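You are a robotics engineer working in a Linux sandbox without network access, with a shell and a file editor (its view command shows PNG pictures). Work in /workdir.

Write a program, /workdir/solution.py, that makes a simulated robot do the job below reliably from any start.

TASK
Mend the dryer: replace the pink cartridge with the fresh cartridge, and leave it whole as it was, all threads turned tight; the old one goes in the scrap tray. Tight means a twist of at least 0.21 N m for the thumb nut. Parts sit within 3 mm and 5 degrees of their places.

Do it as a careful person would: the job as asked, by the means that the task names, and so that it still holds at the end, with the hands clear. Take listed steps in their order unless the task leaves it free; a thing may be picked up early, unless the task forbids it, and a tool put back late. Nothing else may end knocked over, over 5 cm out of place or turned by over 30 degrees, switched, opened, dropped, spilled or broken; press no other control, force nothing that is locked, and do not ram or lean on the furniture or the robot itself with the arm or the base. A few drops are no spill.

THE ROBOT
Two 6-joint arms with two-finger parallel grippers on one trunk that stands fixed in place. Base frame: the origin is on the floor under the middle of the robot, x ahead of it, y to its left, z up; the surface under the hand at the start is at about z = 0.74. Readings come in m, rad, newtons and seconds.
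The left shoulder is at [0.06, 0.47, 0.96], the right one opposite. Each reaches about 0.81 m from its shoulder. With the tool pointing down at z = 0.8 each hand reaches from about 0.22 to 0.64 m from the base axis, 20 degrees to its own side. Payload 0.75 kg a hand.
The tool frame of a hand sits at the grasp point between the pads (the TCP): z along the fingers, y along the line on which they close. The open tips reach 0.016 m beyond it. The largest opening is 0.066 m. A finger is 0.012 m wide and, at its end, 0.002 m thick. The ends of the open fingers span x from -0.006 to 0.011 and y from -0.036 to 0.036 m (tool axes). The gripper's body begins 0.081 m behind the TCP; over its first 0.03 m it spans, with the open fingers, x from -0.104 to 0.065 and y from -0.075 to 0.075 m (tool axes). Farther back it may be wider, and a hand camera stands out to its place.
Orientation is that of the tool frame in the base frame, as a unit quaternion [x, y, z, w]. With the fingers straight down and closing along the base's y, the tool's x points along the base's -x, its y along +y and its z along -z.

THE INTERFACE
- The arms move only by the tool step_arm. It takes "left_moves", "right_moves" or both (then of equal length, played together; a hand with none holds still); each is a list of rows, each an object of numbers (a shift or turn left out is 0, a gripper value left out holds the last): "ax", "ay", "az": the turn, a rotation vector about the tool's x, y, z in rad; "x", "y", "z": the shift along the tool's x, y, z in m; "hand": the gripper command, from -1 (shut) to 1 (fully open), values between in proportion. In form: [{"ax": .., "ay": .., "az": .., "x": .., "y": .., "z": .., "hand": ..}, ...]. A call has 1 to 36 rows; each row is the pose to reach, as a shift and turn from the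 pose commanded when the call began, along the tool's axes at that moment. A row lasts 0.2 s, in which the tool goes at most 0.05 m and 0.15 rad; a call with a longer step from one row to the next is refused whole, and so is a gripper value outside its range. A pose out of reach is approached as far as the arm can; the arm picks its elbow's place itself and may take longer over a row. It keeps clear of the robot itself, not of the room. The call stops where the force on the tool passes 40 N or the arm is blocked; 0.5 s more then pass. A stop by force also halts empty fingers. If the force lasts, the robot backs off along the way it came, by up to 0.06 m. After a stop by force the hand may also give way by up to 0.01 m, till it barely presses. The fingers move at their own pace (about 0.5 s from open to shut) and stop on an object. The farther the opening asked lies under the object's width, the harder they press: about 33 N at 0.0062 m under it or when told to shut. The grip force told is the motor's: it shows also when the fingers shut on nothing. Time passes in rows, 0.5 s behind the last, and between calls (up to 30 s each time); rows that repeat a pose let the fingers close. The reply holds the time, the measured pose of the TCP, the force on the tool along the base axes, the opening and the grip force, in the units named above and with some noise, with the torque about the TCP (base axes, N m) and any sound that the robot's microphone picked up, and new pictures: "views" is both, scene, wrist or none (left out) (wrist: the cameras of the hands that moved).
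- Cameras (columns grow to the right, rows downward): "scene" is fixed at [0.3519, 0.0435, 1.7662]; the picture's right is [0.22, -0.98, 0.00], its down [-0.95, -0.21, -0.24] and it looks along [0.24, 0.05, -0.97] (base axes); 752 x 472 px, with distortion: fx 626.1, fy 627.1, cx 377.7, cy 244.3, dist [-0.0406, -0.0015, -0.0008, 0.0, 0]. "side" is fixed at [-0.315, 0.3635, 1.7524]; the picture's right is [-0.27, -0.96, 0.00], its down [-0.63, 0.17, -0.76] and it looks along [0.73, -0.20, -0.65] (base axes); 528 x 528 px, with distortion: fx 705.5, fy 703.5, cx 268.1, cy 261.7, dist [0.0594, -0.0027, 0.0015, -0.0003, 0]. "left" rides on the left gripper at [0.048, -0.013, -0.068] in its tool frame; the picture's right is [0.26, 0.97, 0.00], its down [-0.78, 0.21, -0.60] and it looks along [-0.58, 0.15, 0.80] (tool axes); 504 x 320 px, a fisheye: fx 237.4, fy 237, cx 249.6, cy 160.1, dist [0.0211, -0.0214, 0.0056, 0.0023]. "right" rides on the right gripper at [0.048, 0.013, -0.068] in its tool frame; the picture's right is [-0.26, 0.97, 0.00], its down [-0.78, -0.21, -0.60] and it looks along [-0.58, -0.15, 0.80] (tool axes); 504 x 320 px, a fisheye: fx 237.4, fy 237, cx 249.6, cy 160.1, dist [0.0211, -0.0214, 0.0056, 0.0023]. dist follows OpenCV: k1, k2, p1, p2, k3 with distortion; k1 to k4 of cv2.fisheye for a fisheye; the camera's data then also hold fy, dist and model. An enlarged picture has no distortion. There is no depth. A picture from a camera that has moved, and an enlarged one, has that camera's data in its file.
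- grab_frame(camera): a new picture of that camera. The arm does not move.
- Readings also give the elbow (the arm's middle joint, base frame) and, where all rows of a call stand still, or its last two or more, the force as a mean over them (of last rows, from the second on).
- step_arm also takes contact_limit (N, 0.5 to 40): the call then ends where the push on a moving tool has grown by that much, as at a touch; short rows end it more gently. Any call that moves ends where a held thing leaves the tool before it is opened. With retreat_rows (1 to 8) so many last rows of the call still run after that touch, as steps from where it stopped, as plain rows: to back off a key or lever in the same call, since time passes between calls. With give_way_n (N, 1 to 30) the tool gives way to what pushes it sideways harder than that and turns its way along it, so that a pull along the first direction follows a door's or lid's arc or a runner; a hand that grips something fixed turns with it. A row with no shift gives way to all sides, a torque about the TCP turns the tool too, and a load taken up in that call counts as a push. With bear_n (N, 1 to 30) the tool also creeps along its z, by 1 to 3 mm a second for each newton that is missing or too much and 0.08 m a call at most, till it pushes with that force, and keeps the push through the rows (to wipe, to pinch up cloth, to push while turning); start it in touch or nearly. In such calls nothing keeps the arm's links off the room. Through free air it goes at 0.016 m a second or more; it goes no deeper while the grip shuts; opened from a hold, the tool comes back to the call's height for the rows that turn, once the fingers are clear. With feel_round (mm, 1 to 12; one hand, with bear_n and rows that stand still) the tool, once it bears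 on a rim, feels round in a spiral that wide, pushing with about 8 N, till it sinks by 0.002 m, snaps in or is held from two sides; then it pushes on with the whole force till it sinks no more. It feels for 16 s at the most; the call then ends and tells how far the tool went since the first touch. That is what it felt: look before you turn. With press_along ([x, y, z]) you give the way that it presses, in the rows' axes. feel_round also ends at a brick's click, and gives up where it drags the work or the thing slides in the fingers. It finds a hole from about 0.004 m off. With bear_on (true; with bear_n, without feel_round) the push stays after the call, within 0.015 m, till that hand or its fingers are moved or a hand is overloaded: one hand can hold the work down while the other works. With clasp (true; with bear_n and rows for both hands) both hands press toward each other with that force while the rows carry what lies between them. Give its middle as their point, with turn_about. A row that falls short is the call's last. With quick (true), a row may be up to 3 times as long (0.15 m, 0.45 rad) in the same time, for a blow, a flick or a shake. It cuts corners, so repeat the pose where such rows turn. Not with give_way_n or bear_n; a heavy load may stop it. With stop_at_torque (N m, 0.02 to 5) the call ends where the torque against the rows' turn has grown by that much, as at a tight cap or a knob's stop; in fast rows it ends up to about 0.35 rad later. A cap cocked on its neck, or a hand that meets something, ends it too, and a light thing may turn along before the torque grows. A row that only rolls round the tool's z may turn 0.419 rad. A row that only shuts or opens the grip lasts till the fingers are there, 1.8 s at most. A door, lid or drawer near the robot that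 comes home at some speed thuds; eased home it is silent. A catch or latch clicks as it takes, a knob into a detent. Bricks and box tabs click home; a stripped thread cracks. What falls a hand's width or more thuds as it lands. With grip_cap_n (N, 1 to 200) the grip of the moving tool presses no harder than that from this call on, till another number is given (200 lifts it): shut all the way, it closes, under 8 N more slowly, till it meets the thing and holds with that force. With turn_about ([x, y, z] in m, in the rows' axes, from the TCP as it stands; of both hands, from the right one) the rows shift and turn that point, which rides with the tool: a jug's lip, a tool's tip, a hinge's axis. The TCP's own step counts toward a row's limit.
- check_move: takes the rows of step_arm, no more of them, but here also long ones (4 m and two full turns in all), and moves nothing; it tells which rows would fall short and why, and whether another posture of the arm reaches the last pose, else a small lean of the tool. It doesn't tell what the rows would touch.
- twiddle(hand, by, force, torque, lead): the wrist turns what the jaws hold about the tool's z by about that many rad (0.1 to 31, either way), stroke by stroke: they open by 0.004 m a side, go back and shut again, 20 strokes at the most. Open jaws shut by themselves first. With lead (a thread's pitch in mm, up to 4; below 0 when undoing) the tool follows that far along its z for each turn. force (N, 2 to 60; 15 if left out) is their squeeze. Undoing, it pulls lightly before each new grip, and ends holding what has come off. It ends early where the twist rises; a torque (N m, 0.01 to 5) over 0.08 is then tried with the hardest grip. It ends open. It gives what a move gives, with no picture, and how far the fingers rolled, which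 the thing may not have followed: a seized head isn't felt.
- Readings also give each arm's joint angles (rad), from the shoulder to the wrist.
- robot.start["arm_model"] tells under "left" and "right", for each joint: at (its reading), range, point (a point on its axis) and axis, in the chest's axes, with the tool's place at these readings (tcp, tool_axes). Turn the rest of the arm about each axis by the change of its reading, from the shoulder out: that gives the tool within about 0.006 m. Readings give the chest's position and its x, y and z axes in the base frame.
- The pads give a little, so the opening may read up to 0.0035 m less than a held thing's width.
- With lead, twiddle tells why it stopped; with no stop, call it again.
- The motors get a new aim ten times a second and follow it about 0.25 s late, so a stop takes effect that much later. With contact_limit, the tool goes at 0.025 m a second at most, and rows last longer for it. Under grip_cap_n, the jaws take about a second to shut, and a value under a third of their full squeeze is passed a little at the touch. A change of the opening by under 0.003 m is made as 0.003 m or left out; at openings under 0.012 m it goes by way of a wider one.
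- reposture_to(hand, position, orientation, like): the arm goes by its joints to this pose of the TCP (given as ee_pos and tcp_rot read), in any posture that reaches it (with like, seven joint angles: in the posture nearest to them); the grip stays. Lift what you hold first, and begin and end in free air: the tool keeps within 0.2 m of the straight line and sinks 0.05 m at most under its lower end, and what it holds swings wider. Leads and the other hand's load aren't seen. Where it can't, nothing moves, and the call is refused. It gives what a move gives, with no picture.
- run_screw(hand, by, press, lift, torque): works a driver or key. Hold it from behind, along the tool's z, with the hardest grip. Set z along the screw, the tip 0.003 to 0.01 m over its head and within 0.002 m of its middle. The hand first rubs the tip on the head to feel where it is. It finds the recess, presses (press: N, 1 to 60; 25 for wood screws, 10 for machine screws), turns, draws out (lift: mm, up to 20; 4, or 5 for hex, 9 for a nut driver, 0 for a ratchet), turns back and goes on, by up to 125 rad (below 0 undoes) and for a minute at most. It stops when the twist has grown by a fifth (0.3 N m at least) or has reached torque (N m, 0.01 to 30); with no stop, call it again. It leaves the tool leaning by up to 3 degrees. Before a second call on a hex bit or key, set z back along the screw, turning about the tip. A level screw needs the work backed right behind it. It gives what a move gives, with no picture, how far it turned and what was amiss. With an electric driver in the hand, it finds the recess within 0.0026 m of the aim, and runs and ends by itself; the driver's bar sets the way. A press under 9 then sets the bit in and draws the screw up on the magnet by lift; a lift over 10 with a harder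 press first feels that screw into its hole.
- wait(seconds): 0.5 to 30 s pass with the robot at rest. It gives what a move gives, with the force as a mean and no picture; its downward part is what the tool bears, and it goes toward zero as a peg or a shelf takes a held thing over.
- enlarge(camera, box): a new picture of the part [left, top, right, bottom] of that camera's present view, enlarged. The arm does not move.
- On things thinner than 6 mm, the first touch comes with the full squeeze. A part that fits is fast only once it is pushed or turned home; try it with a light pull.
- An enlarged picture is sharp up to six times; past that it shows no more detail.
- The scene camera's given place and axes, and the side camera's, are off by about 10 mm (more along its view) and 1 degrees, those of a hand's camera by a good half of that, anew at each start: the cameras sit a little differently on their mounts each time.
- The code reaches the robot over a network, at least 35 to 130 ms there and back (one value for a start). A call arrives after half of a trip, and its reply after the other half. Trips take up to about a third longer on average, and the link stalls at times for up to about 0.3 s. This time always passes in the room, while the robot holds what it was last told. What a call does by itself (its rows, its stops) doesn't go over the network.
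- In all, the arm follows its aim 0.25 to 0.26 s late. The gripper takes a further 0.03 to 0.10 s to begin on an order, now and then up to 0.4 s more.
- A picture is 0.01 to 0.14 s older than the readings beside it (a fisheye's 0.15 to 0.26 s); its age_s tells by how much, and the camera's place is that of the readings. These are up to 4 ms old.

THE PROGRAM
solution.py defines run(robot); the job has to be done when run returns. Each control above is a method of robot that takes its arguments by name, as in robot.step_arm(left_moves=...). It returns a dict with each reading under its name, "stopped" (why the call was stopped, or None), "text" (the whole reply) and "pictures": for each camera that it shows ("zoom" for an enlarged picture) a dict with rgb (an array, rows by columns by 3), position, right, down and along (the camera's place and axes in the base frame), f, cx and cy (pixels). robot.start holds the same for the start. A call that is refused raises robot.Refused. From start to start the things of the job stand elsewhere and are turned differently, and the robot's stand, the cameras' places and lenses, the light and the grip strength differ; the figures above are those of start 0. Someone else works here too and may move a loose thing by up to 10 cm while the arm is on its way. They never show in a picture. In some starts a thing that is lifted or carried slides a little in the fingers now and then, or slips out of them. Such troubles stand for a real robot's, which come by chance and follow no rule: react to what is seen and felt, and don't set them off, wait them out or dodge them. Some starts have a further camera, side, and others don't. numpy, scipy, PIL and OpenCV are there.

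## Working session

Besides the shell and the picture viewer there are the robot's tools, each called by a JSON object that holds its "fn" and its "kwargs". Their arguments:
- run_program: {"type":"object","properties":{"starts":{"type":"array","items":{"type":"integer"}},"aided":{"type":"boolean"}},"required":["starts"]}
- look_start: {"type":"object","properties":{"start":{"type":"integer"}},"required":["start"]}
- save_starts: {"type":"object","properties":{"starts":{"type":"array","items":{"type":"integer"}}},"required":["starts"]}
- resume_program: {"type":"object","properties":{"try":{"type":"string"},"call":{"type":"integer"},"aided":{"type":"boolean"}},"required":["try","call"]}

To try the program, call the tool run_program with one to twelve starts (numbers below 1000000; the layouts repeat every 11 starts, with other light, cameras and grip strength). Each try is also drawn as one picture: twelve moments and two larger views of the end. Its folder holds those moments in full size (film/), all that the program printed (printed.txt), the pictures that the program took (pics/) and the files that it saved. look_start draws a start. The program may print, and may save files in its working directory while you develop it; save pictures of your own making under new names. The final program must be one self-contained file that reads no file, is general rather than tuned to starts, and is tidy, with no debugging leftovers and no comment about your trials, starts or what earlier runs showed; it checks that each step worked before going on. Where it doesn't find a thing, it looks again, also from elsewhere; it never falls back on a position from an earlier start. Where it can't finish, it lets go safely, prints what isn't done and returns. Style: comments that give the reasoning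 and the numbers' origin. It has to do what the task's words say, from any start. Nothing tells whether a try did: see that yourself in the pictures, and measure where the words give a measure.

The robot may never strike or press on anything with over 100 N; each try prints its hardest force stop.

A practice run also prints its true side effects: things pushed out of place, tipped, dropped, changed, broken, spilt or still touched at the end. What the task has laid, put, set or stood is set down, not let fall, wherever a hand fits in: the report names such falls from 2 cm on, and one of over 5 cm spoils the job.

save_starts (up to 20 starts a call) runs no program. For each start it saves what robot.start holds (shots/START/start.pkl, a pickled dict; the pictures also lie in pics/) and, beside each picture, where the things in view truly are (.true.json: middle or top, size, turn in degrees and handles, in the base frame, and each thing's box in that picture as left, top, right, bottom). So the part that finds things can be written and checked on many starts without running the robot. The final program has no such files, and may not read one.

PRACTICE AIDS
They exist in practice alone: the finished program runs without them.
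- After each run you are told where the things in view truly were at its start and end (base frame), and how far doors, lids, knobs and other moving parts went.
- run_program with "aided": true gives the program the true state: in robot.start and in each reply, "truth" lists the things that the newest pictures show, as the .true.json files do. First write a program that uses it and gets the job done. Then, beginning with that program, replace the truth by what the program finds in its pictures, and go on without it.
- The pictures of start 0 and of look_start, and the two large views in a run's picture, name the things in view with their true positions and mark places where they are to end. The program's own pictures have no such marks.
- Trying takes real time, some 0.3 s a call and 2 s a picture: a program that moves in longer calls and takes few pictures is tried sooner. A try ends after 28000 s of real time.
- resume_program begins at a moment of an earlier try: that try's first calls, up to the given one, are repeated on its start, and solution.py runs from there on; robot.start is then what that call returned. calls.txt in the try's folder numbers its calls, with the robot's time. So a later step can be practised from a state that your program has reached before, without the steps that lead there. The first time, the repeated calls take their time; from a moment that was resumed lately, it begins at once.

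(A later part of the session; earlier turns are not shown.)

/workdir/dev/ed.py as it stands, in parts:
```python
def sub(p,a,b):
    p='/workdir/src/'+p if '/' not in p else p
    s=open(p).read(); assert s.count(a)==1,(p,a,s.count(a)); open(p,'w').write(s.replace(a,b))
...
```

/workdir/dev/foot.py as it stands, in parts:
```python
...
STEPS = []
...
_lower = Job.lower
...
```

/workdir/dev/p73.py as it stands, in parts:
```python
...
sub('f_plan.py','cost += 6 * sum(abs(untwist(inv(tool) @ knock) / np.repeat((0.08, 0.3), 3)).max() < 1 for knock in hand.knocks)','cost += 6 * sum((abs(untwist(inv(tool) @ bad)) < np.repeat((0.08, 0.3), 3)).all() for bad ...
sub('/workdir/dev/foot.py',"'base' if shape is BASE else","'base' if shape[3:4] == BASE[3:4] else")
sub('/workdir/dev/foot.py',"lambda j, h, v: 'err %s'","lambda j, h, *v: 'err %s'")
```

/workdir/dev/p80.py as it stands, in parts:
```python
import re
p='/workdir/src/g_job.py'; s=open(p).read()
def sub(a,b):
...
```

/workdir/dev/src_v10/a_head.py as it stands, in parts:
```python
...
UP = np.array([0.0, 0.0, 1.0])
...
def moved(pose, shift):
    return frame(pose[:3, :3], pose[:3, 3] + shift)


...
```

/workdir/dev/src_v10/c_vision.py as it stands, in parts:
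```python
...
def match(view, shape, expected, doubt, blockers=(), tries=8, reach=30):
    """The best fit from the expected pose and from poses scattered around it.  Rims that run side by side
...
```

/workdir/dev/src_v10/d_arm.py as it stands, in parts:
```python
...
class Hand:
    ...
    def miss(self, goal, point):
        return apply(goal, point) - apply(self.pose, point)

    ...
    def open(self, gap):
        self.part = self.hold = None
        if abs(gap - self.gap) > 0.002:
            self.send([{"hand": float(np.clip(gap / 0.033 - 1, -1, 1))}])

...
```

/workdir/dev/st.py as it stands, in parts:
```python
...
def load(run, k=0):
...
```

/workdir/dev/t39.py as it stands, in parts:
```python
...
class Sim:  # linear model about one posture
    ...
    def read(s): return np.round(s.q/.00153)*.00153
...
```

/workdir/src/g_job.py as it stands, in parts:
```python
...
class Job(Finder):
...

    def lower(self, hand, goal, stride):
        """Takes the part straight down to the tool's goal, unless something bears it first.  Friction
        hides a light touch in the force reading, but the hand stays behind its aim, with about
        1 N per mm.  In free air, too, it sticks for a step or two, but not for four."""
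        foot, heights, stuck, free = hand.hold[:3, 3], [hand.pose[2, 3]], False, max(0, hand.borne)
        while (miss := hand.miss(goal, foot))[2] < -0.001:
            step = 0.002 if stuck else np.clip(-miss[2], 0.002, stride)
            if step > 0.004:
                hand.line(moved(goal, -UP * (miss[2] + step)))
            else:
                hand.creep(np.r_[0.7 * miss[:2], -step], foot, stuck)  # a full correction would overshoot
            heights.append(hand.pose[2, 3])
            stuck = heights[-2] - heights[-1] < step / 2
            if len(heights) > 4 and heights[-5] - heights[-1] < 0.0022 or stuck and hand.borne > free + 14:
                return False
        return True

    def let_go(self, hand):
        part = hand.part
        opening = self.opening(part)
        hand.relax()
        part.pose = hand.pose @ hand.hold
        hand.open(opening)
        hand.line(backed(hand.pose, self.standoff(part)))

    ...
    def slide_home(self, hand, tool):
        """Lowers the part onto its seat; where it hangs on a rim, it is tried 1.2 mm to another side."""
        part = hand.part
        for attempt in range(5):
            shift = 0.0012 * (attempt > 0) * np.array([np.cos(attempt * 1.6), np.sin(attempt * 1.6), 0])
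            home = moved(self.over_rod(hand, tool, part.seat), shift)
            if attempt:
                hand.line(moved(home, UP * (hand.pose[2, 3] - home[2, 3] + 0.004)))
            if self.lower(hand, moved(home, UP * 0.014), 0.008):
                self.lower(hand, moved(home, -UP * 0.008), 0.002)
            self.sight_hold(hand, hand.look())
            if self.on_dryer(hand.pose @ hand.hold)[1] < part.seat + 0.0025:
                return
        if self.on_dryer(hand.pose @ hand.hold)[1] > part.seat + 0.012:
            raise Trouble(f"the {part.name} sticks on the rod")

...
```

```bash
cd /workdir/runs && grep -v " fit " 049_start78/out.txt | sed -n '/bring fresh/,/bring jacket rod/p' | cut -c1-190 | head -70; python3 - <<'EOF'
import pickle,numpy as np
L=pickle.load(open('/workdir/runs/049_start78/log.pkl','rb'))
for e in L[305:336]:
    r=e['rep']
    if 'left_ee_pos' in r:
        rows=e['kw'].get('left_moves',[])
        last={k:round(v*1000,1) for k,v in rows[-1].items()} if rows else ''
        print(e['n'],e['name'][:4],len(rows),list(last.values()) if last else '',r['left_ee_pos'],r['left_ft_force'],r['left_ft_torque'],r['left_joint angles'])
EOF
```

```text
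[230 t320] bring fresh rod
    [230] plan -> Leg(5.10 left lean 25 table[360. -80. 740.])  (8s)
[230 t320] pick fresh left lean 25
    [233] sight_part -> None fresh [  77.2 -114.1    0.4] tilt 0.0 err [-2.1  0.3 -7.2  7.  -1.4 -0.9] 
    [240] sight_part -> None fresh [  77.2 -114.4    0.4] tilt 0.1 err [-2.   1.1 -6.8  7.  -1.6 -0.9] 
    [244] sight_hold -> True pinch [ 3.5  0.1 13. ] tilt [-24.2   0.2] gap 37.8 
[244 t345] set_down L table[360. -80. 740.]
    [247] sight_hold -> True pinch [ 3.5  0.1 13. ] tilt [-24.2   0.1] gap 37.8 
    [250] lower -> True foot [-195.  -310.1   11.4] tilt [ 0.1 -0.3] dz  lat  
    [258] lower -> False foot [-195.1 -310.4    1.9] tilt [-1.2  1.3] dz 0.9 1.5 3.5 3.2 0.4 -0.1 0.1 0.1 lat 0.5 2.6 1.8 1.0 1.8 3.6 3.5 3.2 
    [263] sight_part -> None fresh [-194.9 -310.4    0. ] tilt 0.1 err [-3.  -0.9 -8.7  5.1 -3.9 -0.8] 
    [263] plan -> Leg(0.61 left lean 10 rod[554.8 230.6 771. ])  
[263 t368] pick fresh left lean 10
    [266] sight_part -> None fresh [-197.3 -311.1    0.3] tilt 0.2 err [ 2.6  3.9 -7.9  5.9 -4.7  0.4] 
    [272] sight_part -> None fresh [-197.2 -311.5    0.4] tilt 0.2 err [ 2.5  4.5 -8.2  5.8 -4.8  0.3] 
    [279] sight_hold -> True pinch [ 3.7  0.1 14.2] tilt [-10.5   0.2] gap 37.4 
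[279 t386] mount L
    [283] sight_hold -> True pinch [ 3.8  0.1 14.2] tilt [-10.6   0.3] gap 37.4 
    [283] sight_dryer -> True err [-3.04 -0.18 -5.57  7.72 -0.46  0.38] 
    [283] sight_both -> [574.  271.8 893.1] foot [ 19.2  41.2 153.1] tilt [ 1.7 -0.2] 
    [290] sight_hold -> True pinch [ 3.8  0.1 14.2] tilt [-10.6   0.3] gap 37.4 
    [290] sight_dryer -> True err [-2.28 -0.75 -5.31  7.74 -1.31  0.15] 
    [290] sight_both -> [556.9 229.8 893.4] foot [  2.1  -0.8 153.4] tilt [-1.1  0.1] 
    [293] sight_hold -> True pinch [ 3.8  0.1 14.2] tilt [-10.6   0.3] gap 37.4 
    [293] sight_dryer -> True err [-1.03 -1.28 -4.45  8.09 -0.93  0.24] 
    [293] sight_both -> [555.6 229.5 893.9] foot [  0.8  -1.1 153.9] tilt [ 0.2 -0.3] 
    [297] sight_hold -> True pinch [ 3.8  0.1 14.2] tilt [-10.6   0.3] gap 37.4 
    [297] sight_dryer -> True err [-0.05 -2.01 -4.05  8.2  -0.65  0.23] 
    [297] sight_both -> [555.3 229.9 891.8] foot [  0.5  -0.6 151.8] tilt [ 0.7 -0.5] 
    [299] sight_hold -> True pinch [ 3.8  0.1 14.2] tilt [-10.6   0.3] gap 37.4 
    [299] sight_dryer -> True err [ 0.63 -2.29 -3.98  8.29 -0.49  0.24] 
    [299] sight_both -> [555.5 230.  891.8] foot [  0.7  -0.6 151.8] tilt [ 0.9 -0.6] 
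    [299] line_up -> [555.8 230.  960.6] foot [  0.7  -0.6 151.8] tilt [ 0.9 -0.6] (5s)
    [309] lower -> True foot [  0.7  -0.6 133.9] tilt [ 0.5 -0.5] dz -0.1 4.4 2.0 1.7 1.3 1.6 0.9 1.5 2.1 2.5 lat 0.9 1.7 0.5 1.2 1.2 1.4 1.1 2.1 1.4 0.7 
    [325] lower -> True foot [ 3.9  0.4 45.9] tilt [-0.9  0.2] dz 0.2 0.2 lat 3.8 3.8 
    [329] lower -> False foot [ 4.3  0.6 45.2] tilt [-1.7  0.5] dz 0.2 0.2 0.2 0.1 lat 3.9 3.9 4.0 4.2 
    [331] sight_hold -> True pinch [ 3.7  0.2 14.3] tilt [-12.8  -0.4] gap 37.4 
   [332] STOP stopped in row 2 (left hand): the force on the tool passed its limit at 40 N (the readings are from after the stop); the commanded pose is now the measured one
Trying again: the left arm was stopped: stopped in row 2 (left hand): the force on the tool passed its limit at 40 N (the readings are from after the stop); the commanded pose is now the mea
[332 t448] get_clear L fresh
    [335] sight_hold -> True pinch [ 3.6  0.1 14.3] tilt [-13.5  -0.8] gap 37.4 
    [338] sight_hold -> True pinch [ 3.5  0.1 14.3] tilt [-13.5  -0.8] gap 37.4 
[338 t455] set_down L table[360. -80. 740.]
    [341] sight_hold -> True pinch [ 3.4  0.2 14.4] tilt [-13.4  -0.8] gap 37.4 
    [344] lower -> True foot [-195.9 -307.5   12.1] tilt [ 0.5 -0.7] dz 4.7 lat 4.4 
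    [352] lower -> False foot [-193.1 -311.2    0.9] tilt [-0.2  0.2] dz 2.5 1.7 3.1 2.6 1.3 0.0 -0.0 -0.0 lat 3.3 0.6 1.9 0.8 0.9 1.6 1.7 1.7 
    [357] sight_part -> None fresh [-193.9 -310.2    0.4] tilt 0.0 err [ 2.8  4.  -9.   5.7 -4.6  0.4] 
[357 t485] get_clear R fresh
[357 t485] search fresh
      [361] spot fresh cartridge 0.80 [364. -85. 774.] tilt 1
    [361] search -> True table [364. -85. 778.] tilt 0  (9s)
    [361] plan -> Leg(0.54 left lean 10 rod[554.8 230.6 771. ])  
[361 t502] pick fresh left lean 10
    [365] sight_part -> None fresh [-200.5 -313.7    0.3] tilt 0.2 err [-2.1  1.3 -7.9  5.8 -4.8  0.1] 
    [371] sight_part -> None fresh [-200.4 -313.9    0.3] tilt 0.2 err [-2.4  1.6 -8.   5.8 -4.8  0.1] 
    [380] sight_hold -> True pinch [ 1.6  0.1 12.6] tilt [-9.7  0.1] gap 37.4 
[380 t539] mount L
    [384] sight_hold -> True pinch [ 1.6  0.1 12.7] tilt [-9.8  0.3] gap 37.4 
    [384] sight_dryer -> True err [-2.22  0.25 -3.28  7.47 -0.64  0.2 ] 
    [384] sight_both -> [554.7 278.4 898.1] foot [ -0.1  47.8 158.1] tilt [1.  0.4] 
    [389] sight_hold -> True pinch [ 1.6  0.1 12.7] tilt [-9.8  0.2] gap 37.4 
    [389] sight_dryer -> True err [ 1.23  1.17 -3.    6.93 -0.65  0.59] 
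    [389] sight_both -> [557.9 231.2 891.4] foot [  3.1   0.6 151.4] tilt [ 0.5 -0.1] 
    [397] sight_hold -> True pinch [ 1.7  0.1 12.7] tilt [-9.8  0.2] gap 37.4 
    [397] sight_dryer -> True err [ 2.76  1.57 -3.16  6.78 -0.3   0.47] 
    [397] sight_both -> [555.5 230.9 891.8] foot [  0.7   0.3 151.8] tilt [0.2 0.3] 
    [399] sight_hold -> True pinch [ 1.7  0.1 12.7] tilt [-9.8  0.2] gap 37.4 
    [399] sight_dryer -> True err [ 3.64  1.68 -3.3   6.75 -0.11  0.46] 
    [399] sight_both -> [555.8 230.9 891.7] foot [  1.    0.3 151.7] tilt [0.4 0.4] 
    [399] line_up -> [554.3 230.4 958.8] foot [  1.    0.3 151.7] tilt [0.4 0.4] (3s)
305 step 2 [0.7, 0.0, 1.1] [0.5569, 0.2314, 0.9535] [8.1, -2.2, 0.9] [0.0, 0.06, -0.04] [0.4, 0.559, 0.0, 1.136, 0.141, 1.23, -0.065]
306 step 2 [0.6, 0.1, 2.2] [0.5575, 0.2309, 0.9526] [6.4, -2.1, 0.8] [0.01, 0.05, 0.0] [0.4, 0.559, 0.0, 1.138, 0.141, 1.223, -0.065]
307 step 2 [0.8, 2.9, 0.5] [0.5571, 0.2314, 0.9511] [6.3, -2.7, 1.7] [0.06, 0.09, 0.02] [0.4, 0.559, 0.0, 1.143, 0.141, 1.222, -0.065]
308 step 2 [0.8, -2.7, 0.7] [0.5565, 0.2315, 0.949] [9.0, -2.5, 1.9] [0.03, 0.02, -0.11] [0.4, 0.559, 0.0, 1.15, 0.141, 1.215, -0.065]
309 step 2 [0.6, 0.3, 2.8] [0.5564, 0.2311, 0.9465] [10.0, -3.3, 1.0] [0.06, 0.04, -0.06] [0.401, 0.559, 0.0, 1.157, 0.141, 1.204, -0.065]
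310 step 2 [0.6, 4.7, 0.1, 4.3, -29.3, 10.1] [0.5558, 0.2319, 0.9387] [13.8, -6.6, -0.8] [0.04, 0.01, 0.05] [0.398, 0.548, 0.0, 1.204, 0.152, 1.152, -0.087]
311 step 2 [6.4, 2.7, 21.2, 1.2, 27.0, 0.0] [0.5562, 0.2321, 0.9327] [0.5, 0.2, 2.6] [0.07, 0.03, 0.09] [0.396, 0.553, 0.0, 1.216, 0.154, 1.136, -0.096]
312 step 2 [2.7, 1.2, 7.4, -1.0, 4.7, -0.1] [0.5564, 0.2319, 0.9246] [3.2, -0.9, 2.4] [0.07, -0.02, 0.07] [0.396, 0.559, 0.0, 1.234, 0.157, 1.11, -0.099]
313 step 2 [3.0, 1.3, 8.1, -1.1, 5.2, 0.7] [0.5567, 0.2318, 0.9177] [3.3, -2.7, 2.5] [0.09, -0.02, 0.11] [0.396, 0.569, 0.0, 1.239, 0.157, 1.1, -0.101]
314 step 2 [3.9, 0.6, 8.7, 2.7, 5.7, -2.0] [0.5567, 0.2321, 0.9101] [8.5, -4.3, 4.5] [0.05, -0.04, 0.06] [0.396, 0.571, 0.0, 1.265, 0.159, 1.065, -0.105]
315 step 2 [4.1, 1.3, 8.7, -0.6, 11.2, 0.5] [0.557, 0.2323, 0.904] [5.0, -4.0, 4.4] [0.17, -0.05, 0.04] [0.396, 0.579, 0.0, 1.272, 0.161, 1.052, -0.115]
316 step 2 [2.5, -2.9, 7.8, 0.6, 5.1, -1.3] [0.5569, 0.2321, 0.8976] [1.1, -1.4, 3.7] [0.07, -0.07, -0.11] [0.398, 0.586, 0.0, 1.278, 0.159, 1.04, -0.112]
317 step 2 [3.0, 0.4, 7.4, 2.9, 4.1, 6.3] [0.5575, 0.2319, 0.8915] [9.4, -5.3, 6.3] [0.27, -0.14, 0.02] [0.396, 0.592, 0.0, 1.293, 0.162, 1.016, -0.12]
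318 step 2 [3.0, 0.7, 7.2, 1.4, 7.3, -9.9] [0.5574, 0.2323, 0.886] [10.4, -4.4, 6.5] [0.42, 0.03, -0.16] [0.396, 0.6, 0.0, 1.297, 0.162, 1.007, -0.12]
319 step 2 [3.3, 0.5, 7.3, 2.4, 5.9, -5.1] [0.5577, 0.2323, 0.8798] [15.1, -5.7, 8.1] [0.46, 0.04, -0.09] [0.396, 0.606, 0.0, 1.309, 0.166, 0.986, -0.12]
320 step 2 [3.0, 0.0, 7.3, 1.3, 7.3, 10.5] [0.5576, 0.2325, 0.8731] [18.7, -7.3, 7.4] [0.39, 0.09, -0.07] [0.396, 0.614, 0.0, 1.319, 0.166, 0.967, -0.12]
321 step 2 [3.7, -0.1, 7.8, 2.9, 9.9, 3.4] [0.5578, 0.2324, 0.8671] [16.4, -6.2, 7.6] [0.54, -0.22, -0.08] [0.396, 0.623, 0.0, 1.321, 0.168, 0.96, -0.131]
322 step 2 [3.3, -0.2, 7.3, 2.1, 5.1, -3.8] [0.5577, 0.2327, 0.8621] [20.9, -7.5, 8.3] [0.55, 0.02, -0.15] [0.396, 0.625, 0.0, 1.339, 0.171, 0.932, -0.134]
323 step 2 [0.4, -1.1, 2.2, 3.2, 11.6, -4.0] [0.5579, 0.2329, 0.8589] [9.9, -4.3, 6.1] [0.32, -0.72, -0.08] [0.394, 0.632, 0.0, 1.337, 0.171, 0.93, -0.134]
324 step 2 [3.1, -1.5, -2.1] [0.5579, 0.2329, 0.8587] [28.6, -10.4, 5.5] [0.47, -0.33, -0.17] [0.394, 0.632, 0.0, 1.337, 0.171, 0.932, -0.134]
325 step 2 [1.1, -0.9, 1.7] [0.5579, 0.2329, 0.8585] [28.8, -10.5, 7.3] [0.57, -0.13, -0.26] [0.394, 0.632, 0.0, 1.339, 0.171, 0.929, -0.133]
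326 step 2 [1.1, -1.0, 1.4] [0.5577, 0.233, 0.8583] [29.8, -10.3, 8.2] [0.57, -0.05, -0.23] [0.396, 0.63, 0.0, 1.344, 0.171, 0.922, -0.129]
327 step 2 [1.1, -1.0, 1.6] [0.5577, 0.233, 0.8581] [29.9, -11.1, 7.9] [0.54, -0.01, -0.25] [0.396, 0.628, 0.0, 1.346, 0.171, 0.918, -0.127]
328 step 2 [1.0, -1.2, 0.2] [0.5576, 0.2332, 0.8579] [32.4, -11.5, 7.2] [0.52, 0.01, -0.23] [0.396, 0.627, 0.0, 1.353, 0.171, 0.911, -0.126]
329 step 2 [1.0, -1.3, -0.2] [0.5574, 0.2334, 0.8578] [29.1, -10.3, 4.5] [0.57, -0.4, -0.11] [0.396, 0.623, 0.0, 1.36, 0.171, 0.902, -0.124]
330 wait 0  [0.5573, 0.2332, 0.8578] [30.5, -9.5, 3.8] [0.58, -0.29, -0.09] [0.396, 0.623, 0.0, 1.36, 0.171, 0.902, -0.124]
332 step 2 [-3.5, 2.3, -13.3, 14.7, -33.4, 10.6] [0.5579, 0.2339, 0.8589] [-4.7, 2.6, -2.0] [-0.05, -0.1, -0.06] [0.389, 0.614, 0.0, 1.375, 0.192, 0.881, -0.159]
333 step 15 [-34.9, -15.6, -115.2, -2.2, -16.8, -0.8] [0.5557, 0.2328, 0.9648] [-0.1, -0.8, -5.6] [-0.11, -0.05, -0.08] [0.396, 0.522, 0.0, 1.164, 0.15, 1.206, -0.084]
334 wait 0  [0.5559, 0.2328, 0.9653] [-0.2, -0.7, -5.4] [-0.11, -0.07, -0.08] [0.394, 0.52, 0.0, 1.162, 0.15, 1.206, -0.084]
```

```bash
cd /workdir && cat > dev/t105.py <<'EOF'
import pickle,glob,re,sys,numpy as np
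res={}
for r in sorted(sum([glob.glob('/workdir/runs/%s*'%a) for a in sys.argv[1:]],[])):
    try: L=pickle.load(open(r+'/log.pkl','rb'))
    except Exception: continue
    T=open(r+'/out.txt').read().split('\n'); ev=[]
    for l in T:
        m=re.match(r'\[(\d+) t\d+\] (\w+) (\S+)',l)
        if m: ev.append((int(m.group(1)),m.group(2),m.group(3)))
    part=None
    for (n,k,a),(n2,_,_) in zip(ev,ev[1:]+[(len(L),0,0)]):
        if k=='pick': part=a
        if k in('mount','pick','set_down','tighten','unscrew'):
            F=np.array([e['rep'][s+'_ft_force'] for e in L[n+1:n2+1] if 'left_ft_force' in e['rep'] for s in ('left','right')])
            if len(F): res.setdefault((k,part),[]).append((np.linalg.norm(F[:,:2],axis=1).max(),np.linalg.norm(F,axis=1).max(),r[14:]))
for k,v in sorted(res.items()):
    a=np.array([x[0] for x in v]); b=np.array([x[1] for x in v])
    print(k,len(v),'lat',np.percentile(a,[50,75,90,100]).round(0),'all',np.percentile(b,[50,90,100]).round(0),[x[2] for x in v if x[0]>27][:5])
EOF
OMP_NUM_THREADS=1 python3 dev/t105.py 039 040 041 049; grep -n "Part(" src/*.py | cut -c1-200; sed -n '/^CARTRIDGE/,/^ROD_TOP/p' src/b_shapes.py | cut -c1-160
```

```text
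('mount', 'fresh') 49 lat [18. 20. 25. 34.] all [19. 28. 35.] ['039_start45', '041_start66', '041_start67', '049_start78', '049_start78']
('mount', 'jacket') 48 lat [17. 19. 21. 23.] all [17. 21. 23.] []
('mount', 'lid') 50 lat [15. 20. 21. 24.] all [17. 21. 24.] []
('mount', 'nut') 48 lat [17. 19. 21. 25.] all [18. 23. 25.] []
('pick', 'fresh') 84 lat [17. 19. 20. 22.] all [18. 21. 22.] []
('pick', 'jacket') 96 lat [11. 15. 17. 20.] all [11. 17. 21.] []
('pick', 'lid') 103 lat [12. 15. 17. 22.] all [12. 17. 23.] []
('pick', 'nut') 100 lat [10. 15. 18. 20.] all [11. 19. 20.] []
('pick', 'pink') 71 lat [13. 17. 19. 21.] all [14. 19. 21.] []
('set_down', 'fresh') 30 lat [11. 14. 15. 21.] all [14. 18. 21.] []
('set_down', 'jacket') 48 lat [ 8. 11. 15. 18.] all [17. 20. 22.] []
('set_down', 'lid') 50 lat [ 9. 10. 10. 12.] all [17. 20. 24.] []
('set_down', 'nut') 48 lat [10. 12. 14. 17.] all [17. 19. 22.] []
('set_down', 'pink') 69 lat [16. 20. 22. 24.] all [17. 22. 24.] []
('tighten', 'nut') 48 lat [14. 17. 19. 20.] all [15. 19. 20.] []
('unscrew', 'nut') 48 lat [14. 18. 19. 22.] all [22. 26. 30.] []
src/f_plan.py:55:        self.nut = Part("nut", NUT, NUT_UNDERSIDE, 0.1355, [(0.006, 0.0315), (0.0085, 0.0315)], (0, 90, 180), (45, 95))
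src/f_plan.py:56:        self.lid = Part("lid", LID, LID_UNDERSIDE, 0.108, [(0.02, 0.028), (0.01, 0.058)], (0, 90, 136, 180), (72, 136))
src/f_plan.py:57:        self.jacket = Part("jacket", JACKET, JACKET_UNDERSIDE, 0.024, [(0.068, 0.056)])
src/f_plan.py:58:        self.pink = Part("pink cartridge", CARTRIDGE, CARTRIDGE_UNDERSIDE, 0.031, [(0.054, 0.04)])
src/f_plan.py:59:        self.fresh = Part("fresh cartridge", CARTRIDGE, CARTRIDGE_UNDERSIDE, 0.031, [(0.054, 0.04)])
CARTRIDGE = [lathe([(20.4, 0), (20.4, 7)], ANY), lathe([(20, 7), (20, 68)], ANY),
             lathe([(20.4, 68), (20.4, 75)], ANY), lathe([(20.4, 75)], ANY), lathe([(5.75, 75)], ANY)]
CARTRIDGE_UNDERSIDE = [lathe([(20.4, 0)], ANY), lathe([(5.75, 0)], ANY)]
BASE = [block((-44.8, 44.8), (-44.8, 44.8), (0, 24), DARK, rounding=2.7),
        block((44, 66.1), (-11.2, 11.2), (3.2,), ANY), block((-66.1, -44), (-11.2, 11.2), (3.2,), ANY),
        lathe([(24.3, 24), (24.3, 28.4), (22.5, 31)]), lathe([(22.5, 31)], ANY),
        lathe([(4, 31), (4, 144.2), (3, 146)], ANY), lathe([(3, 146)], ANY)]
DRYER_HULL = [block((-45, 45), (-45, 45), (0, 24)), block((-66, 66), (-11, 11), (0, 7)),  # base and tabs
              block((-29, 29), (45, 76), (0, 19)),                                        # nozzles
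              lathe([(24.3, 24), (24.3, 31)]),
              lathe([(14, 31), (14, 146)])]  # the rod, too thick to slip between the points of a gripper
NOZZLE_TIPS = np.array([(-0.022, 0.065, 0), (0.022, 0.065, 0)])
TRAY = [block((-65, 65), (-60, 60), (0, 35), YELLOW, rounding=3)]
TRAY_HULL = [wall for side in (1, -1) for wall in (block((61 * side, 65 * side), (-60, 60), (0, 35)),
                                                   block((-65, 65), (56 * side, 60 * side), (0, 35)))]
TRUNK = [block((-300, 180), (-600, 600), (700, 835))] + [block((-20, 140), (y - 80, y + 80), (835, 1020))
                                                         for y in (-470, 470)]  # slab and shoulders
ROD_TOP, TRAY_FLOOR = 0.146, 0.004
```

```bash
cd /workdir && cat > dev/t106.py <<'EOF'
import pickle,glob,re,sys,numpy as np
out=[]
for r in sorted(sum([glob.glob('/workdir/runs/%s*'%a) for a in sys.argv[1:]],[])):
    try: L=pickle.load(open(r+'/log.pkl','rb'))
    except Exception: continue
    T=open(r+'/out.txt').read().split('\n'); part=None; on=False; lows=[]
    for l in T:
        m=re.match(r'\[(\d+) t\d+\] (\w+) (\S+)',l)
        if m:
            if m.group(2)=='pick': part=m.group(3)
            if m.group(2)=='mount' and part=='fresh': on=True; lows=[]; n0=int(m.group(1))
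        m=re.match(r'\s+\[(\d+)\] lower -> (\w+) foot \[(.*?)\]',l)
        if m and on: lows.append((m.group(2)[0],[float(x) for x in m.group(3).split()]))
        m=re.match(r'\s+\[(\d+)\] sight_part -> None fresh \[(.*?)\]',l)
        if m and on:
            on=False; F=np.array([e['rep']['left_ft_force'] for e in L[n0+1:int(m.group(1))] if 'left_ft_force' in e['rep']])
            out.append((np.linalg.norm(F[:,:2],axis=1).max(),r[14:],' '.join('%s(%.1f,%.1f,%.0f)'%(k,*f) for k,f in lows[-3:]),' '.join(m.group(2).split())))
for o in sorted(out): print('%.0f'%o[0],*o[1:])
EOF
OMP_NUM_THREADS=1 python3 dev/t106.py 039 040 041 049
```

```text
9 049_start80 T(0.1,-0.1,134) T(-0.3,0.3,42) F(0.2,0.2,31) 0.1 0.1 31.4
10 039_start47 T(0.8,-0.4,133) T(-0.9,0.5,41) F(0.4,0.2,31) -0.3 -0.4 31.6
10 040_start64 T(-0.8,-0.2,136) T(-0.2,-0.4,45) F(1.6,-0.7,31) 0.1 0.4 31.8
11 049_start102 T(-0.2,0.1,135) T(-1.6,0.9,42) F(0.8,0.8,31) 0.2 0. 31.7
11 040_start58 T(0.9,-0.4,135) T(0.1,0.4,46) F(0.6,0.2,31) -0.4 -0.4 31.4
11 041_start72 T(-0.0,0.0,134) T(-0.3,0.5,42) F(1.4,-0.5,30) 0. -0.3 31.6
12 041_start75 T(-0.1,0.1,136) T(-0.6,-0.1,46) F(0.4,-0.2,31) 0.1 0.2 31.9
12 039_start48 T(-0.3,0.1,134) T(-0.8,0.5,43) F(0.9,-0.3,30) 0.3 -0.2 31.6
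12 039_start53 T(0.4,-0.5,134) T(-0.7,-0.2,43) F(1.2,-0.8,31) 0.1 0.3 32.
12 040_start59 T(0.0,0.1,135) T(-0.6,0.5,46) F(1.0,-0.2,31) 0.2 0.1 31.8
12 049_start97 T(-0.5,0.4,134) T(-0.5,-0.2,45) F(0.9,-0.3,31) -0.4 0.5 31.6
13 041_start81 T(-0.1,-0.6,135) T(-0.5,0.3,44) F(0.8,-0.2,31) 0. -0.2 31.5
13 040_start61 T(0.1,-0.0,135) T(0.6,-0.4,45) F(2.0,-0.6,31) -0.2 -0.1 31.8
14 040_start62 T(0.2,-0.1,135) T(0.0,1.4,43) F(2.0,1.0,31) -0.2 -0.5 31.5
15 040_start65 T(0.5,-0.4,136) T(0.0,0.1,44) F(1.1,-0.5,30) 0.2 -0.3 31.5
15 040_start63 T(-0.4,-0.2,136) T(-0.8,0.9,44) F(-0.0,0.3,32) -0.1 -0.3 31.6
15 049_start96 T(0.4,0.3,135) T(-0.9,0.4,43) F(0.8,0.0,30) -0.5 0.3 31.2
15 039_start51 T(0.4,0.0,134) T(0.2,1.5,43) F(1.3,1.3,31) 0. -0.5 31.4
16 041_start73 T(-0.8,0.4,134) T(0.3,1.6,43) F(1.0,1.3,31) -0.1 -0.5 31.8
16 041_start76 T(-0.3,-0.1,135) T(-0.2,0.3,41) F(1.1,-0.2,30) -0.7 0.3 31.5
16 049_start98 T(0.5,-0.2,134) T(-0.3,-0.2,42) F(1.3,-0.7,30) -0.6 0.2 31.3
17 039_start50 T(0.8,-0.2,134) T(1.7,-0.4,45) F(2.8,-0.9,31) 0.2 -0.1 31.3
17 039_start52 T(-0.7,0.2,133) T(-1.1,0.7,42) F(0.0,-0.2,31) 0.4 -0.3 31.2
17 039_start54 T(-0.1,0.2,133) T(-0.2,0.1,43) F(1.2,-0.4,31) -0.6 0.2 31.8
18 041_start69 T(0.5,-0.1,134) T(0.2,0.4,43) F(0.2,0.5,31) 0.3 -0.1 31.5
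18 040_start56 T(-0.2,-0.1,135) T(1.5,0.0,44) F(2.1,-0.5,30) -0.5 -0.2 31.3
18 039_start44 T(-0.8,0.2,136) T(0.0,0.7,46) F(-0.4,0.8,31) -0.7 0.2 31.7
18 039_start46 T(-0.2,0.3,136) T(0.9,0.2,44) F(2.2,0.1,31) -0.7 -0.2 31.7
18 040_start70 T(-0.2,0.1,135) T(-1.1,-0.1,42) F(-0.6,0.3,31) 0.2 -0.3 31.8
19 040_start55 T(0.5,-0.5,136) T(-0.2,0.8,43) F(1.2,0.4,30) 0.2 -0.5 31.8
19 049_start101 T(-0.7,0.4,136) T(-0.4,0.0,44) F(1.3,-0.4,31) -0.1 -0.3 31.2
19 041_start68 T(0.1,-0.4,133) T(0.8,-0.2,45) F(0.8,-0.1,31) -0.7 0.3 31.3
19 040_start57 T(-0.0,0.0,136) T(0.5,0.3,44) F(1.9,0.2,31) -0.7 0.3 31.6
19 049_start79 T(0.8,-0.4,134) T(-0.2,0.4,43) F(0.2,-0.1,31) -0.3 -0.3 31.4
20 049_start77 T(0.1,0.4,136) T(-0.9,0.5,42) F(-0.4,0.6,31) -0.5 -0.2 31.5
20 039_start49 T(0.2,-0.3,134) T(-0.9,0.8,41) F(0.4,0.1,31) -0.1 -0.1 31.9
20 049_start99 T(0.2,0.1,133) T(0.2,0.3,44) F(0.6,0.5,30) -0.4 -0.2 31.5
20 041_start74 T(0.3,-0.2,136) T(-1.4,0.4,42) F(-0.5,0.8,31) 0.2 -0.2 31.8
21 040_start60 T(-0.2,-0.0,136) T(-0.2,-0.3,44) F(-0.1,-0.7,31) -0.5 0.1 31.8
21 049_start100 T(-0.6,-0.0,135) T(0.1,0.7,44) F(1.0,0.0,31) -0.8 0.1 31.8
22 041_start82 T(-0.4,0.4,132) T(-0.8,-0.5,41) F(0.3,-0.5,30) -0.4 0.2 31.3
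22 041_start71 T(-0.7,0.3,135) T(-0.7,0.6,43) F(1.4,-0.4,31) 0.4 -0.3 31.6
22 039_start30 T(-0.0,-0.1,136) T(-1.8,0.8,43) F(-0.9,-0.3,31) -0.4 0.6 32.
24 049_start95 T(0.5,-0.3,135) T(0.3,1.7,45) F(-0.3,2.0,31) 0.1 -0.3 31.7
27 049_start78 T(1.8,0.7,134) T(3.0,2.5,45) F(4.1,2.3,31) 0.2 -0.3 31.6
29 041_start67 T(0.3,-0.1,134) T(3.1,0.6,46) F(4.6,0.9,33) -0.6 -0.4 31.4
30 041_start66 T(0.9,0.0,136) T(1.4,1.7,44) F(-2.7,2.9,32) -0.8 -0.1 31.9
30 039_start45 T(0.3,0.4,136) T(2.9,1.1,44) F(5.1,1.7,31) -0.3 -0.5 31.2
34 049_start78 F(4.3,0.6,45) T(-195.9,-307.5,12) F(-193.1,-311.2,1) -193.9 -310.2 0.4
```

```bash
cd /workdir && grep -n "bore" src/*.py | cut -c1-200; sed -n '/^LID =/,/^JACKET/p' src/b_shapes.py | cut -c1-160; cat > dev/p81.py <<'EOF'
import sys; sys.path.insert(0,'/workdir/dev')
from ed import sub
sub('g_job.py','''    def lower(self, hand, goal, stride):
''','''    def lower(self, hand, goal, stride, play=np.inf):
''')
sub('g_job.py','''        while (miss := hand.miss(goal, foot))[2] < -0.001:
''','''        while (miss := hand.miss(goal, foot))[2] < -0.001:
            if norm(miss[:2]) > play:  # the rod keeps the part closer than that: the hand's place is misjudged
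                hand.error, miss[:2] = hand.error + np.r_[miss[:2], 0, 0, 0, 0], 0
''')
sub('g_job.py','''        part = hand.part
        for attempt in range(5):
            shift = 0.0012''','''        part = hand.part
        play = max(part.bore - 0.0035, 0.002)  # on the rod's 4 mm of radius, with 0.5 mm to spare
        for attempt in range(5):
            shift = 0.0012''')
sub('g_job.py','''            if self.lower(hand, moved(home, UP * 0.014), 0.008):
                self.lower(hand, moved(home, -UP * 0.008), 0.002)
''','''            if self.lower(hand, moved(home, UP * 0.014), 0.008, play):
                self.lower(hand, moved(home, -UP * 0.008), 0.002, play)
''')
sub('/workdir/dev/foot.py','''def lower(self, hand, goal, stride):
    STEPS.clear(); return _lower(self, hand, goal, stride)''','''def lower(self, hand, goal, stride, *a):
    STEPS.clear(); e = hand.error; r = _lower(self, hand, goal, stride, *a)
    if hand.error is not e: print('    GAVE WAY', hand.part.name, ((hand.error - e)[:2] * 1e3).round(1))
    return r''')
EOF
python3 dev/p81.py && sh dev/mk.sh && echo ok
```

```text
src/b_shapes.py:113:        self.bore = norm(shape[-1].points[0, :2])
src/g_job.py:449:        play = min(part.bore - 0.003, 0.003)
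LID = [lathe([(23, 0), (24.5, 2), (24.5, 6)]), lathe([(29, 6), (29, 12), (28, 14.5)], ANY),
       lathe([(28, 14.5)], ANY), lathe([(14, 14.5), (14, 28)], ANY), lathe([(14, 28)], ANY),
       lathe([(4.5, 28)], ANY)]
LID_UNDERSIDE = [lathe([(23, 0), (24.5, 2), (24.5, 6)], ANY), lathe([(23, 0)], ANY), lathe([(4.5, 0)], ANY),
                 lathe([(29, 6)], ANY)]
JACKET = [lathe([(27.8, 0), (27.8, 90)], ANY, clear=True), lathe([(27.8, 90)], ANY), lathe([(24.9, 90)], ANY)]
ok
```

{"fn": "run_program", "kwargs": {"starts": [103,104,105,106,107,108,109,110,111,112,113,114]}}

```text
start 103: the program ran to its end; ended at 837 s after 556 calls; force stops 0; side effects: none; picture: runs/050_start103/film.png
truly, at the start (base frame, m): fresh cartridge middle [0.48, 0.187, 0.777], turned -4.0 degrees; clear jacket middle [0.486, 0.299, 0.809], turned -45.0 degrees; dryer lid middle [0.486, 0.299, 0.862], turned -45.0 degrees; thumb nut middle [0.486, 0.299, 0.884], turned -45.0 degrees; pink cartridge middle [0.486, 0.299, 0.808], turned -45.0 degrees; gel tray top [0.504, -0.008, 0.744], turned -64.0 degrees; leaflet middle [0.674, 0.347, 0.873], turned -48.0 degrees
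truly, at the end (base frame, m): fresh cartridge middle [0.486, 0.299, 0.808], turned 39.0 degrees; clear jacket middle [0.486, 0.299, 0.809], turned -46.0 degrees; dryer lid middle [0.486, 0.3, 0.862], turned -45.0 degrees; thumb nut middle [0.486, 0.299, 0.884], turned -136.0 degrees; pink cartridge middle [0.509, -0.012, 0.781], turned -77.0 degrees; gel tray top [0.504, -0.008, 0.744], turned -64.0 degrees; safety goggles middle [0.38, 0.801, 0.777], turned -30.0 degrees
cpu 133

start 104: the program ran to its end; ended at 977 s after 658 calls; force stops 0; side effects: none; picture: runs/050_start104/film.png
truly, at the start (base frame, m): fresh cartridge middle [0.69, 0.166, 0.777], turned -118.0 degrees; clear jacket middle [0.556, 0.228, 0.809], turned -45.0 degrees; dryer lid middle [0.556, 0.228, 0.862], turned -45.0 degrees; thumb nut middle [0.556, 0.228, 0.884], turned -45.0 degrees; pink cartridge middle [0.556, 0.228, 0.808], turned -45.0 degrees; gel tray top [0.496, -0.007, 0.744], turned 160.0 degrees; scrap tray middle [0.496, -0.007, 0.757], turned 160.0 degrees
truly, at the end (base frame, m): fresh cartridge middle [0.556, 0.228, 0.808], turned -171.0 degrees; clear jacket middle [0.557, 0.228, 0.809], turned -50.0 degrees; dryer lid middle [0.557, 0.228, 0.862], turned 12.0 degrees; thumb nut middle [0.556, 0.228, 0.884], turned -134.0 degrees; pink cartridge middle [0.497, -0.006, 0.781], turned -103.0 degrees; gel tray top [0.496, -0.007, 0.744], turned 160.0 degrees; safety goggles middle [0.45, 0.73, 0.777], turned -30.0 degrees
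cpu 176

start 105: the program ran to its end; ended at 849 s after 566 calls; force stops 0; side effects: none; picture: runs/050_start105/film.png
truly, at the start (base frame, m): fresh cartridge middle [0.598, 0.15, 0.777], turned -13.0 degrees; clear jacket middle [0.486, 0.299, 0.809], turned -45.0 degrees; dryer lid middle [0.486, 0.299, 0.862], turned -45.0 degrees; thumb nut middle [0.486, 0.299, 0.884], turned -45.0 degrees; pink cartridge middle [0.486, 0.299, 0.808], turned -45.0 degrees; gel tray top [0.518, -0.041, 0.744], turned -74.0 degrees; leaflet middle [0.599, 0.446, 0.873], turned -35.0 degrees; scrap tray middle [0.518, -0.041, 0.757], turned -74.0 degrees
truly, at the end (base frame, m): fresh cartridge middle [0.486, 0.299, 0.808], turned -4.0 degrees; clear jacket middle [0.486, 0.298, 0.809], turned -47.0 degrees; dryer lid middle [0.486, 0.299, 0.862], turned -44.0 degrees; thumb nut middle [0.486, 0.299, 0.884], turned -132.0 degrees; pink cartridge middle [0.525, -0.044, 0.781], turned -44.0 degrees; gel tray top [0.518, -0.041, 0.744], turned -74.0 degrees; safety goggles middle [0.38, 0.801, 0.777], turned -30.0 degrees; leaflet middle [0.599, 0.446, 0.873], turned -35.0 degrees
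cpu 122

start 106: the program ran to its end; ended at 733 s after 513 calls; force stops 0; side effects: none; picture: runs/050_start106/film.png
truly, at the start (base frame, m): fresh cartridge middle [0.597, 0.191, 0.777], turned -87.0 degrees; clear jacket middle [0.556, 0.299, 0.809], turned -45.0 degrees; dryer lid middle [0.556, 0.299, 0.862], turned -45.0 degrees; thumb nut middle [0.556, 0.299, 0.884], turned -45.0 degrees; pink cartridge middle [0.556, 0.299, 0.808], turned -45.0 degrees; gel tray top [0.467, -0.019, 0.744], turned -71.0 degrees
truly, at the end (base frame, m): fresh cartridge middle [0.557, 0.298, 0.808], turned -63.0 degrees; clear jacket middle [0.557, 0.299, 0.809], turned -47.0 degrees; dryer lid middle [0.557, 0.299, 0.862], turned -43.0 degrees; thumb nut middle [0.556, 0.299, 0.884], turned -135.0 degrees; pink cartridge middle [0.454, -0.01, 0.781], turned -77.0 degrees; gel tray top [0.467, -0.019, 0.744], turned -71.0 degrees; safety goggles middle [0.45, 0.801, 0.777], turned -30.0 degrees
cpu 111

start 107: the program ran to its end; ended at 874 s after 619 calls; force stops 0; side effects: none; picture: runs/050_start107/film.png
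truly, at the start (base frame, m): fresh cartridge middle [0.6, 0.137, 0.777], turned 135.0 degrees; clear jacket middle [0.521, 0.264, 0.809], turned -45.0 degrees; dryer lid middle [0.521, 0.264, 0.862], turned -45.0 degrees; thumb nut middle [0.521, 0.264, 0.884], turned -45.0 degrees; pink cartridge middle [0.521, 0.264, 0.808], turned -45.0 degrees; gel tray top [0.404, 0.055, 0.744], turned -47.0 degrees; scrap tray middle [0.404, 0.055, 0.757], turned -47.0 degrees; leaflet middle [0.66, 0.371, 0.873], turned -44.0 degrees
truly, at the end (base frame, m): fresh cartridge middle [0.522, 0.264, 0.808], turned 115.0 degrees; clear jacket middle [0.522, 0.263, 0.809], turned -46.0 degrees; dryer lid middle [0.522, 0.264, 0.862], turned -45.0 degrees; thumb nut middle [0.521, 0.264, 0.884], turned -143.0 degrees; pink cartridge middle [0.403, 0.048, 0.781], turned -116.0 degrees; gel tray top [0.404, 0.055, 0.744], turned -47.0 degrees; safety goggles middle [0.415, 0.766, 0.777], turned -30.0 degrees
cpu 131

start 108: the program ran to its end; ended at 745 s after 530 calls; force stops 0; side effects: none; picture: runs/050_start108/film.png
truly, at the start (base frame, m): fresh cartridge middle [0.525, 0.191, 0.777], turned 134.0 degrees; clear jacket middle [0.486, 0.299, 0.809], turned -45.0 degrees; dryer lid middle [0.486, 0.299, 0.862], turned -45.0 degrees; thumb nut middle [0.486, 0.299, 0.884], turned -45.0 degrees; pink cartridge middle [0.486, 0.299, 0.808], turned -45.0 degrees; gel tray top [0.437, -0.027, 0.744], turned -74.0 degrees; leaflet middle [0.673, 0.457, 0.873], turned -41.0 degrees
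truly, at the end (base frame, m): fresh cartridge middle [0.485, 0.3, 0.808], turned 145.0 degrees; clear jacket middle [0.486, 0.299, 0.809], turned -73.0 degrees; dryer lid middle [0.486, 0.299, 0.862], turned -43.0 degrees; thumb nut middle [0.486, 0.299, 0.884], turned -149.0 degrees; pink cartridge middle [0.422, -0.01, 0.781], turned -78.0 degrees; gel tray top [0.437, -0.027, 0.744], turned -74.0 degrees; safety goggles middle [0.38, 0.801, 0.777], turned -30.0 degrees
cpu 120

start 109: the program ran to its end; ended at 927 s after 657 calls; force stops 0; side effects: none; picture: runs/050_start109/film.png
truly, at the start (base frame, m): fresh cartridge middle [0.641, 0.179, 0.777], turned 68.0 degrees; clear jacket middle [0.521, 0.264, 0.809], turned -45.0 degrees; dryer lid middle [0.521, 0.264, 0.862], turned -45.0 degrees; thumb nut middle [0.521, 0.264, 0.884], turned -45.0 degrees; pink cartridge middle [0.521, 0.264, 0.808], turned -45.0 degrees; gel tray top [0.381, 0.04, 0.744], turned -20.0 degrees; scrap tray middle [0.381, 0.04, 0.757], turned -20.0 degrees
truly, at the end (base frame, m): fresh cartridge middle [0.521, 0.263, 0.808], turned 85.0 degrees; clear jacket middle [0.522, 0.263, 0.809], turned -46.0 degrees; dryer lid middle [0.522, 0.264, 0.862], turned -47.0 degrees; thumb nut middle [0.521, 0.264, 0.884], turned -140.0 degrees; pink cartridge middle [0.381, 0.04, 0.781], turned -90.0 degrees; gel tray top [0.381, 0.04, 0.744], turned -20.0 degrees; safety goggles middle [0.415, 0.766, 0.777], turned -30.0 degrees; leaflet middle [0.653, 0.459, 0.873], turned -56.0 degrees
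Trying again: the fresh cartridge is not where it was
cpu 141

start 110: the program ran to its end; ended at 1222 s after 742 calls; force stops 0; side effects: none; picture: runs/050_start110/film.png
truly, at the start (base frame, m): fresh cartridge middle [0.66, 0.149, 0.777], turned 43.0 degrees; clear jacket middle [0.556, 0.228, 0.809], turned -45.0 degrees; dryer lid middle [0.556, 0.228, 0.862], turned -45.0 degrees; thumb nut middle [0.556, 0.228, 0.884], turned -45.0 degrees; pink cartridge middle [0.556, 0.228, 0.808], turned -45.0 degrees; gel tray top [0.602, -0.074, 0.744], turned -33.0 degrees; scrap tray middle [0.602, -0.074, 0.757], turned -33.0 degrees
truly, at the end (base frame, m): fresh cartridge middle [0.557, 0.229, 0.808], turned 152.0 degrees; clear jacket middle [0.557, 0.228, 0.809], turned -51.0 degrees; dryer lid middle [0.557, 0.229, 0.862], turned 169.0 degrees; thumb nut middle [0.556, 0.228, 0.884], turned -6.0 degrees; pink cartridge middle [0.61, -0.077, 0.781], turned -120.0 degrees; gel tray top [0.602, -0.074, 0.744], turned -33.0 degrees; safety goggles middle [0.45, 0.73, 0.777], turned -30.0 degrees
Trying again: the lid slipped out
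Trying again: the fresh cartridge slipped out
Trying again: the nut is not where it was
cpu 243

start 111: the program ran to its end; ended at 824 s after 583 calls; force stops 0; side effects: none; picture: runs/050_start111/film.png
truly, at the start (base frame, m): fresh cartridge middle [0.631, 0.107, 0.777], turned 78.0 degrees; clear jacket middle [0.556, 0.228, 0.809], turned -45.0 degrees; dryer lid middle [0.556, 0.228, 0.862], turned -45.0 degrees; thumb nut middle [0.556, 0.228, 0.884], turned -45.0 degrees; pink cartridge middle [0.556, 0.228, 0.808], turned -45.0 degrees; gel tray top [0.458, 0.056, 0.744], turned -7.0 degrees; scrap tray middle [0.458, 0.056, 0.757], turned -7.0 degrees
truly, at the end (base frame, m): fresh cartridge middle [0.556, 0.228, 0.808], turned 81.0 degrees; clear jacket middle [0.557, 0.228, 0.809], turned -49.0 degrees; dryer lid middle [0.556, 0.229, 0.862], turned -51.0 degrees; thumb nut middle [0.556, 0.228, 0.884], turned -135.0 degrees; pink cartridge middle [0.46, 0.06, 0.781], turned -81.0 degrees; gel tray top [0.458, 0.056, 0.744], turned -7.0 degrees; safety goggles middle [0.45, 0.73, 0.777], turned -30.0 degrees
cpu 134

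start 112: the program ran to its end; ended at 1041 s after 654 calls; force stops 0; side effects: none; picture: runs/050_start112/film.png
truly, at the start (base frame, m): fresh cartridge middle [0.654, 0.139, 0.777], turned -158.0 degrees; clear jacket middle [0.556, 0.228, 0.809], turned -45.0 degrees; dryer lid middle [0.556, 0.228, 0.862], turned -45.0 degrees; thumb nut middle [0.556, 0.228, 0.884], turned -45.0 degrees; pink cartridge middle [0.556, 0.228, 0.808], turned -45.0 degrees; gel tray top [0.596, -0.128, 0.744], turned -65.0 degrees; scrap tray middle [0.596, -0.128, 0.757], turned -65.0 degrees
truly, at the end (base frame, m): fresh cartridge middle [0.556, 0.229, 0.808], turned -52.0 degrees; clear jacket middle [0.556, 0.229, 0.809], turned -47.0 degrees; dryer lid middle [0.557, 0.228, 0.862], turned -32.0 degrees; thumb nut middle [0.556, 0.228, 0.884], turned -132.0 degrees; pink cartridge middle [0.596, -0.129, 0.781], turned -101.0 degrees; gel tray top [0.597, -0.128, 0.744], turned -65.0 degrees; safety goggles middle [0.45, 0.73, 0.777], turned -30.0 degrees
Trying again: the lid slipped out
Trying again: the lid is not where it was
cpu 195

start 113: the program ran to its end; ended at 708 s after 490 calls; force stops 0; side effects: none; picture: runs/050_start113/film.png
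truly, at the start (base frame, m): fresh cartridge middle [0.384, 0.252, 0.777], turned -173.0 degrees; clear jacket middle [0.45, 0.334, 0.809], turned -45.0 degrees; dryer lid middle [0.45, 0.334, 0.862], turned -45.0 degrees; thumb nut middle [0.45, 0.334, 0.884], turned -45.0 degrees; pink cartridge middle [0.45, 0.334, 0.808], turned -45.0 degrees; gel tray top [0.346, 0.027, 0.744], turned -31.0 degrees; leaflet middle [0.581, 0.511, 0.873], turned -30.0 degrees
truly, at the end (base frame, m): fresh cartridge middle [0.45, 0.334, 0.808], turned 160.0 degrees; clear jacket middle [0.451, 0.334, 0.809], turned -45.0 degrees; dryer lid middle [0.451, 0.335, 0.862], turned -41.0 degrees; thumb nut middle [0.45, 0.334, 0.884], turned -137.0 degrees; pink cartridge middle [0.346, 0.025, 0.781], turned -114.0 degrees; gel tray top [0.346, 0.027, 0.744], turned -31.0 degrees; safety goggles middle [0.344, 0.836, 0.777], turned -30.0 degrees; leaflet middle [0.581, 0.511, 0.873], turned -30.0 degrees
cpu 96

start 114: the program ran to its end; ended at 849 s after 571 calls; force stops 0; side effects: none; picture: runs/050_start114/film.png
truly, at the start (base frame, m): fresh cartridge middle [0.48, 0.187, 0.777], turned -4.0 degrees; clear jacket middle [0.486, 0.299, 0.809], turned -45.0 degrees; dryer lid middle [0.486, 0.299, 0.862], turned -45.0 degrees; thumb nut middle [0.486, 0.299, 0.884], turned -45.0 degrees; pink cartridge middle [0.486, 0.299, 0.808], turned -45.0 degrees; gel tray top [0.504, -0.008, 0.744], turned -64.0 degrees; scrap tray middle [0.504, -0.008, 0.757], turned -64.0 degrees
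truly, at the end (base frame, m): fresh cartridge middle [0.486, 0.299, 0.808], turned 37.0 degrees; clear jacket middle [0.487, 0.299, 0.809], turned -45.0 degrees; dryer lid middle [0.486, 0.299, 0.862], turned -47.0 degrees; thumb nut middle [0.486, 0.299, 0.884], turned -161.0 degrees; pink cartridge middle [0.507, -0.006, 0.781], turned -76.0 degrees; gel tray top [0.504, -0.008, 0.744], turned -64.0 degrees; safety goggles middle [0.38, 0.801, 0.777], turned -30.0 degrees
cpu 142
```

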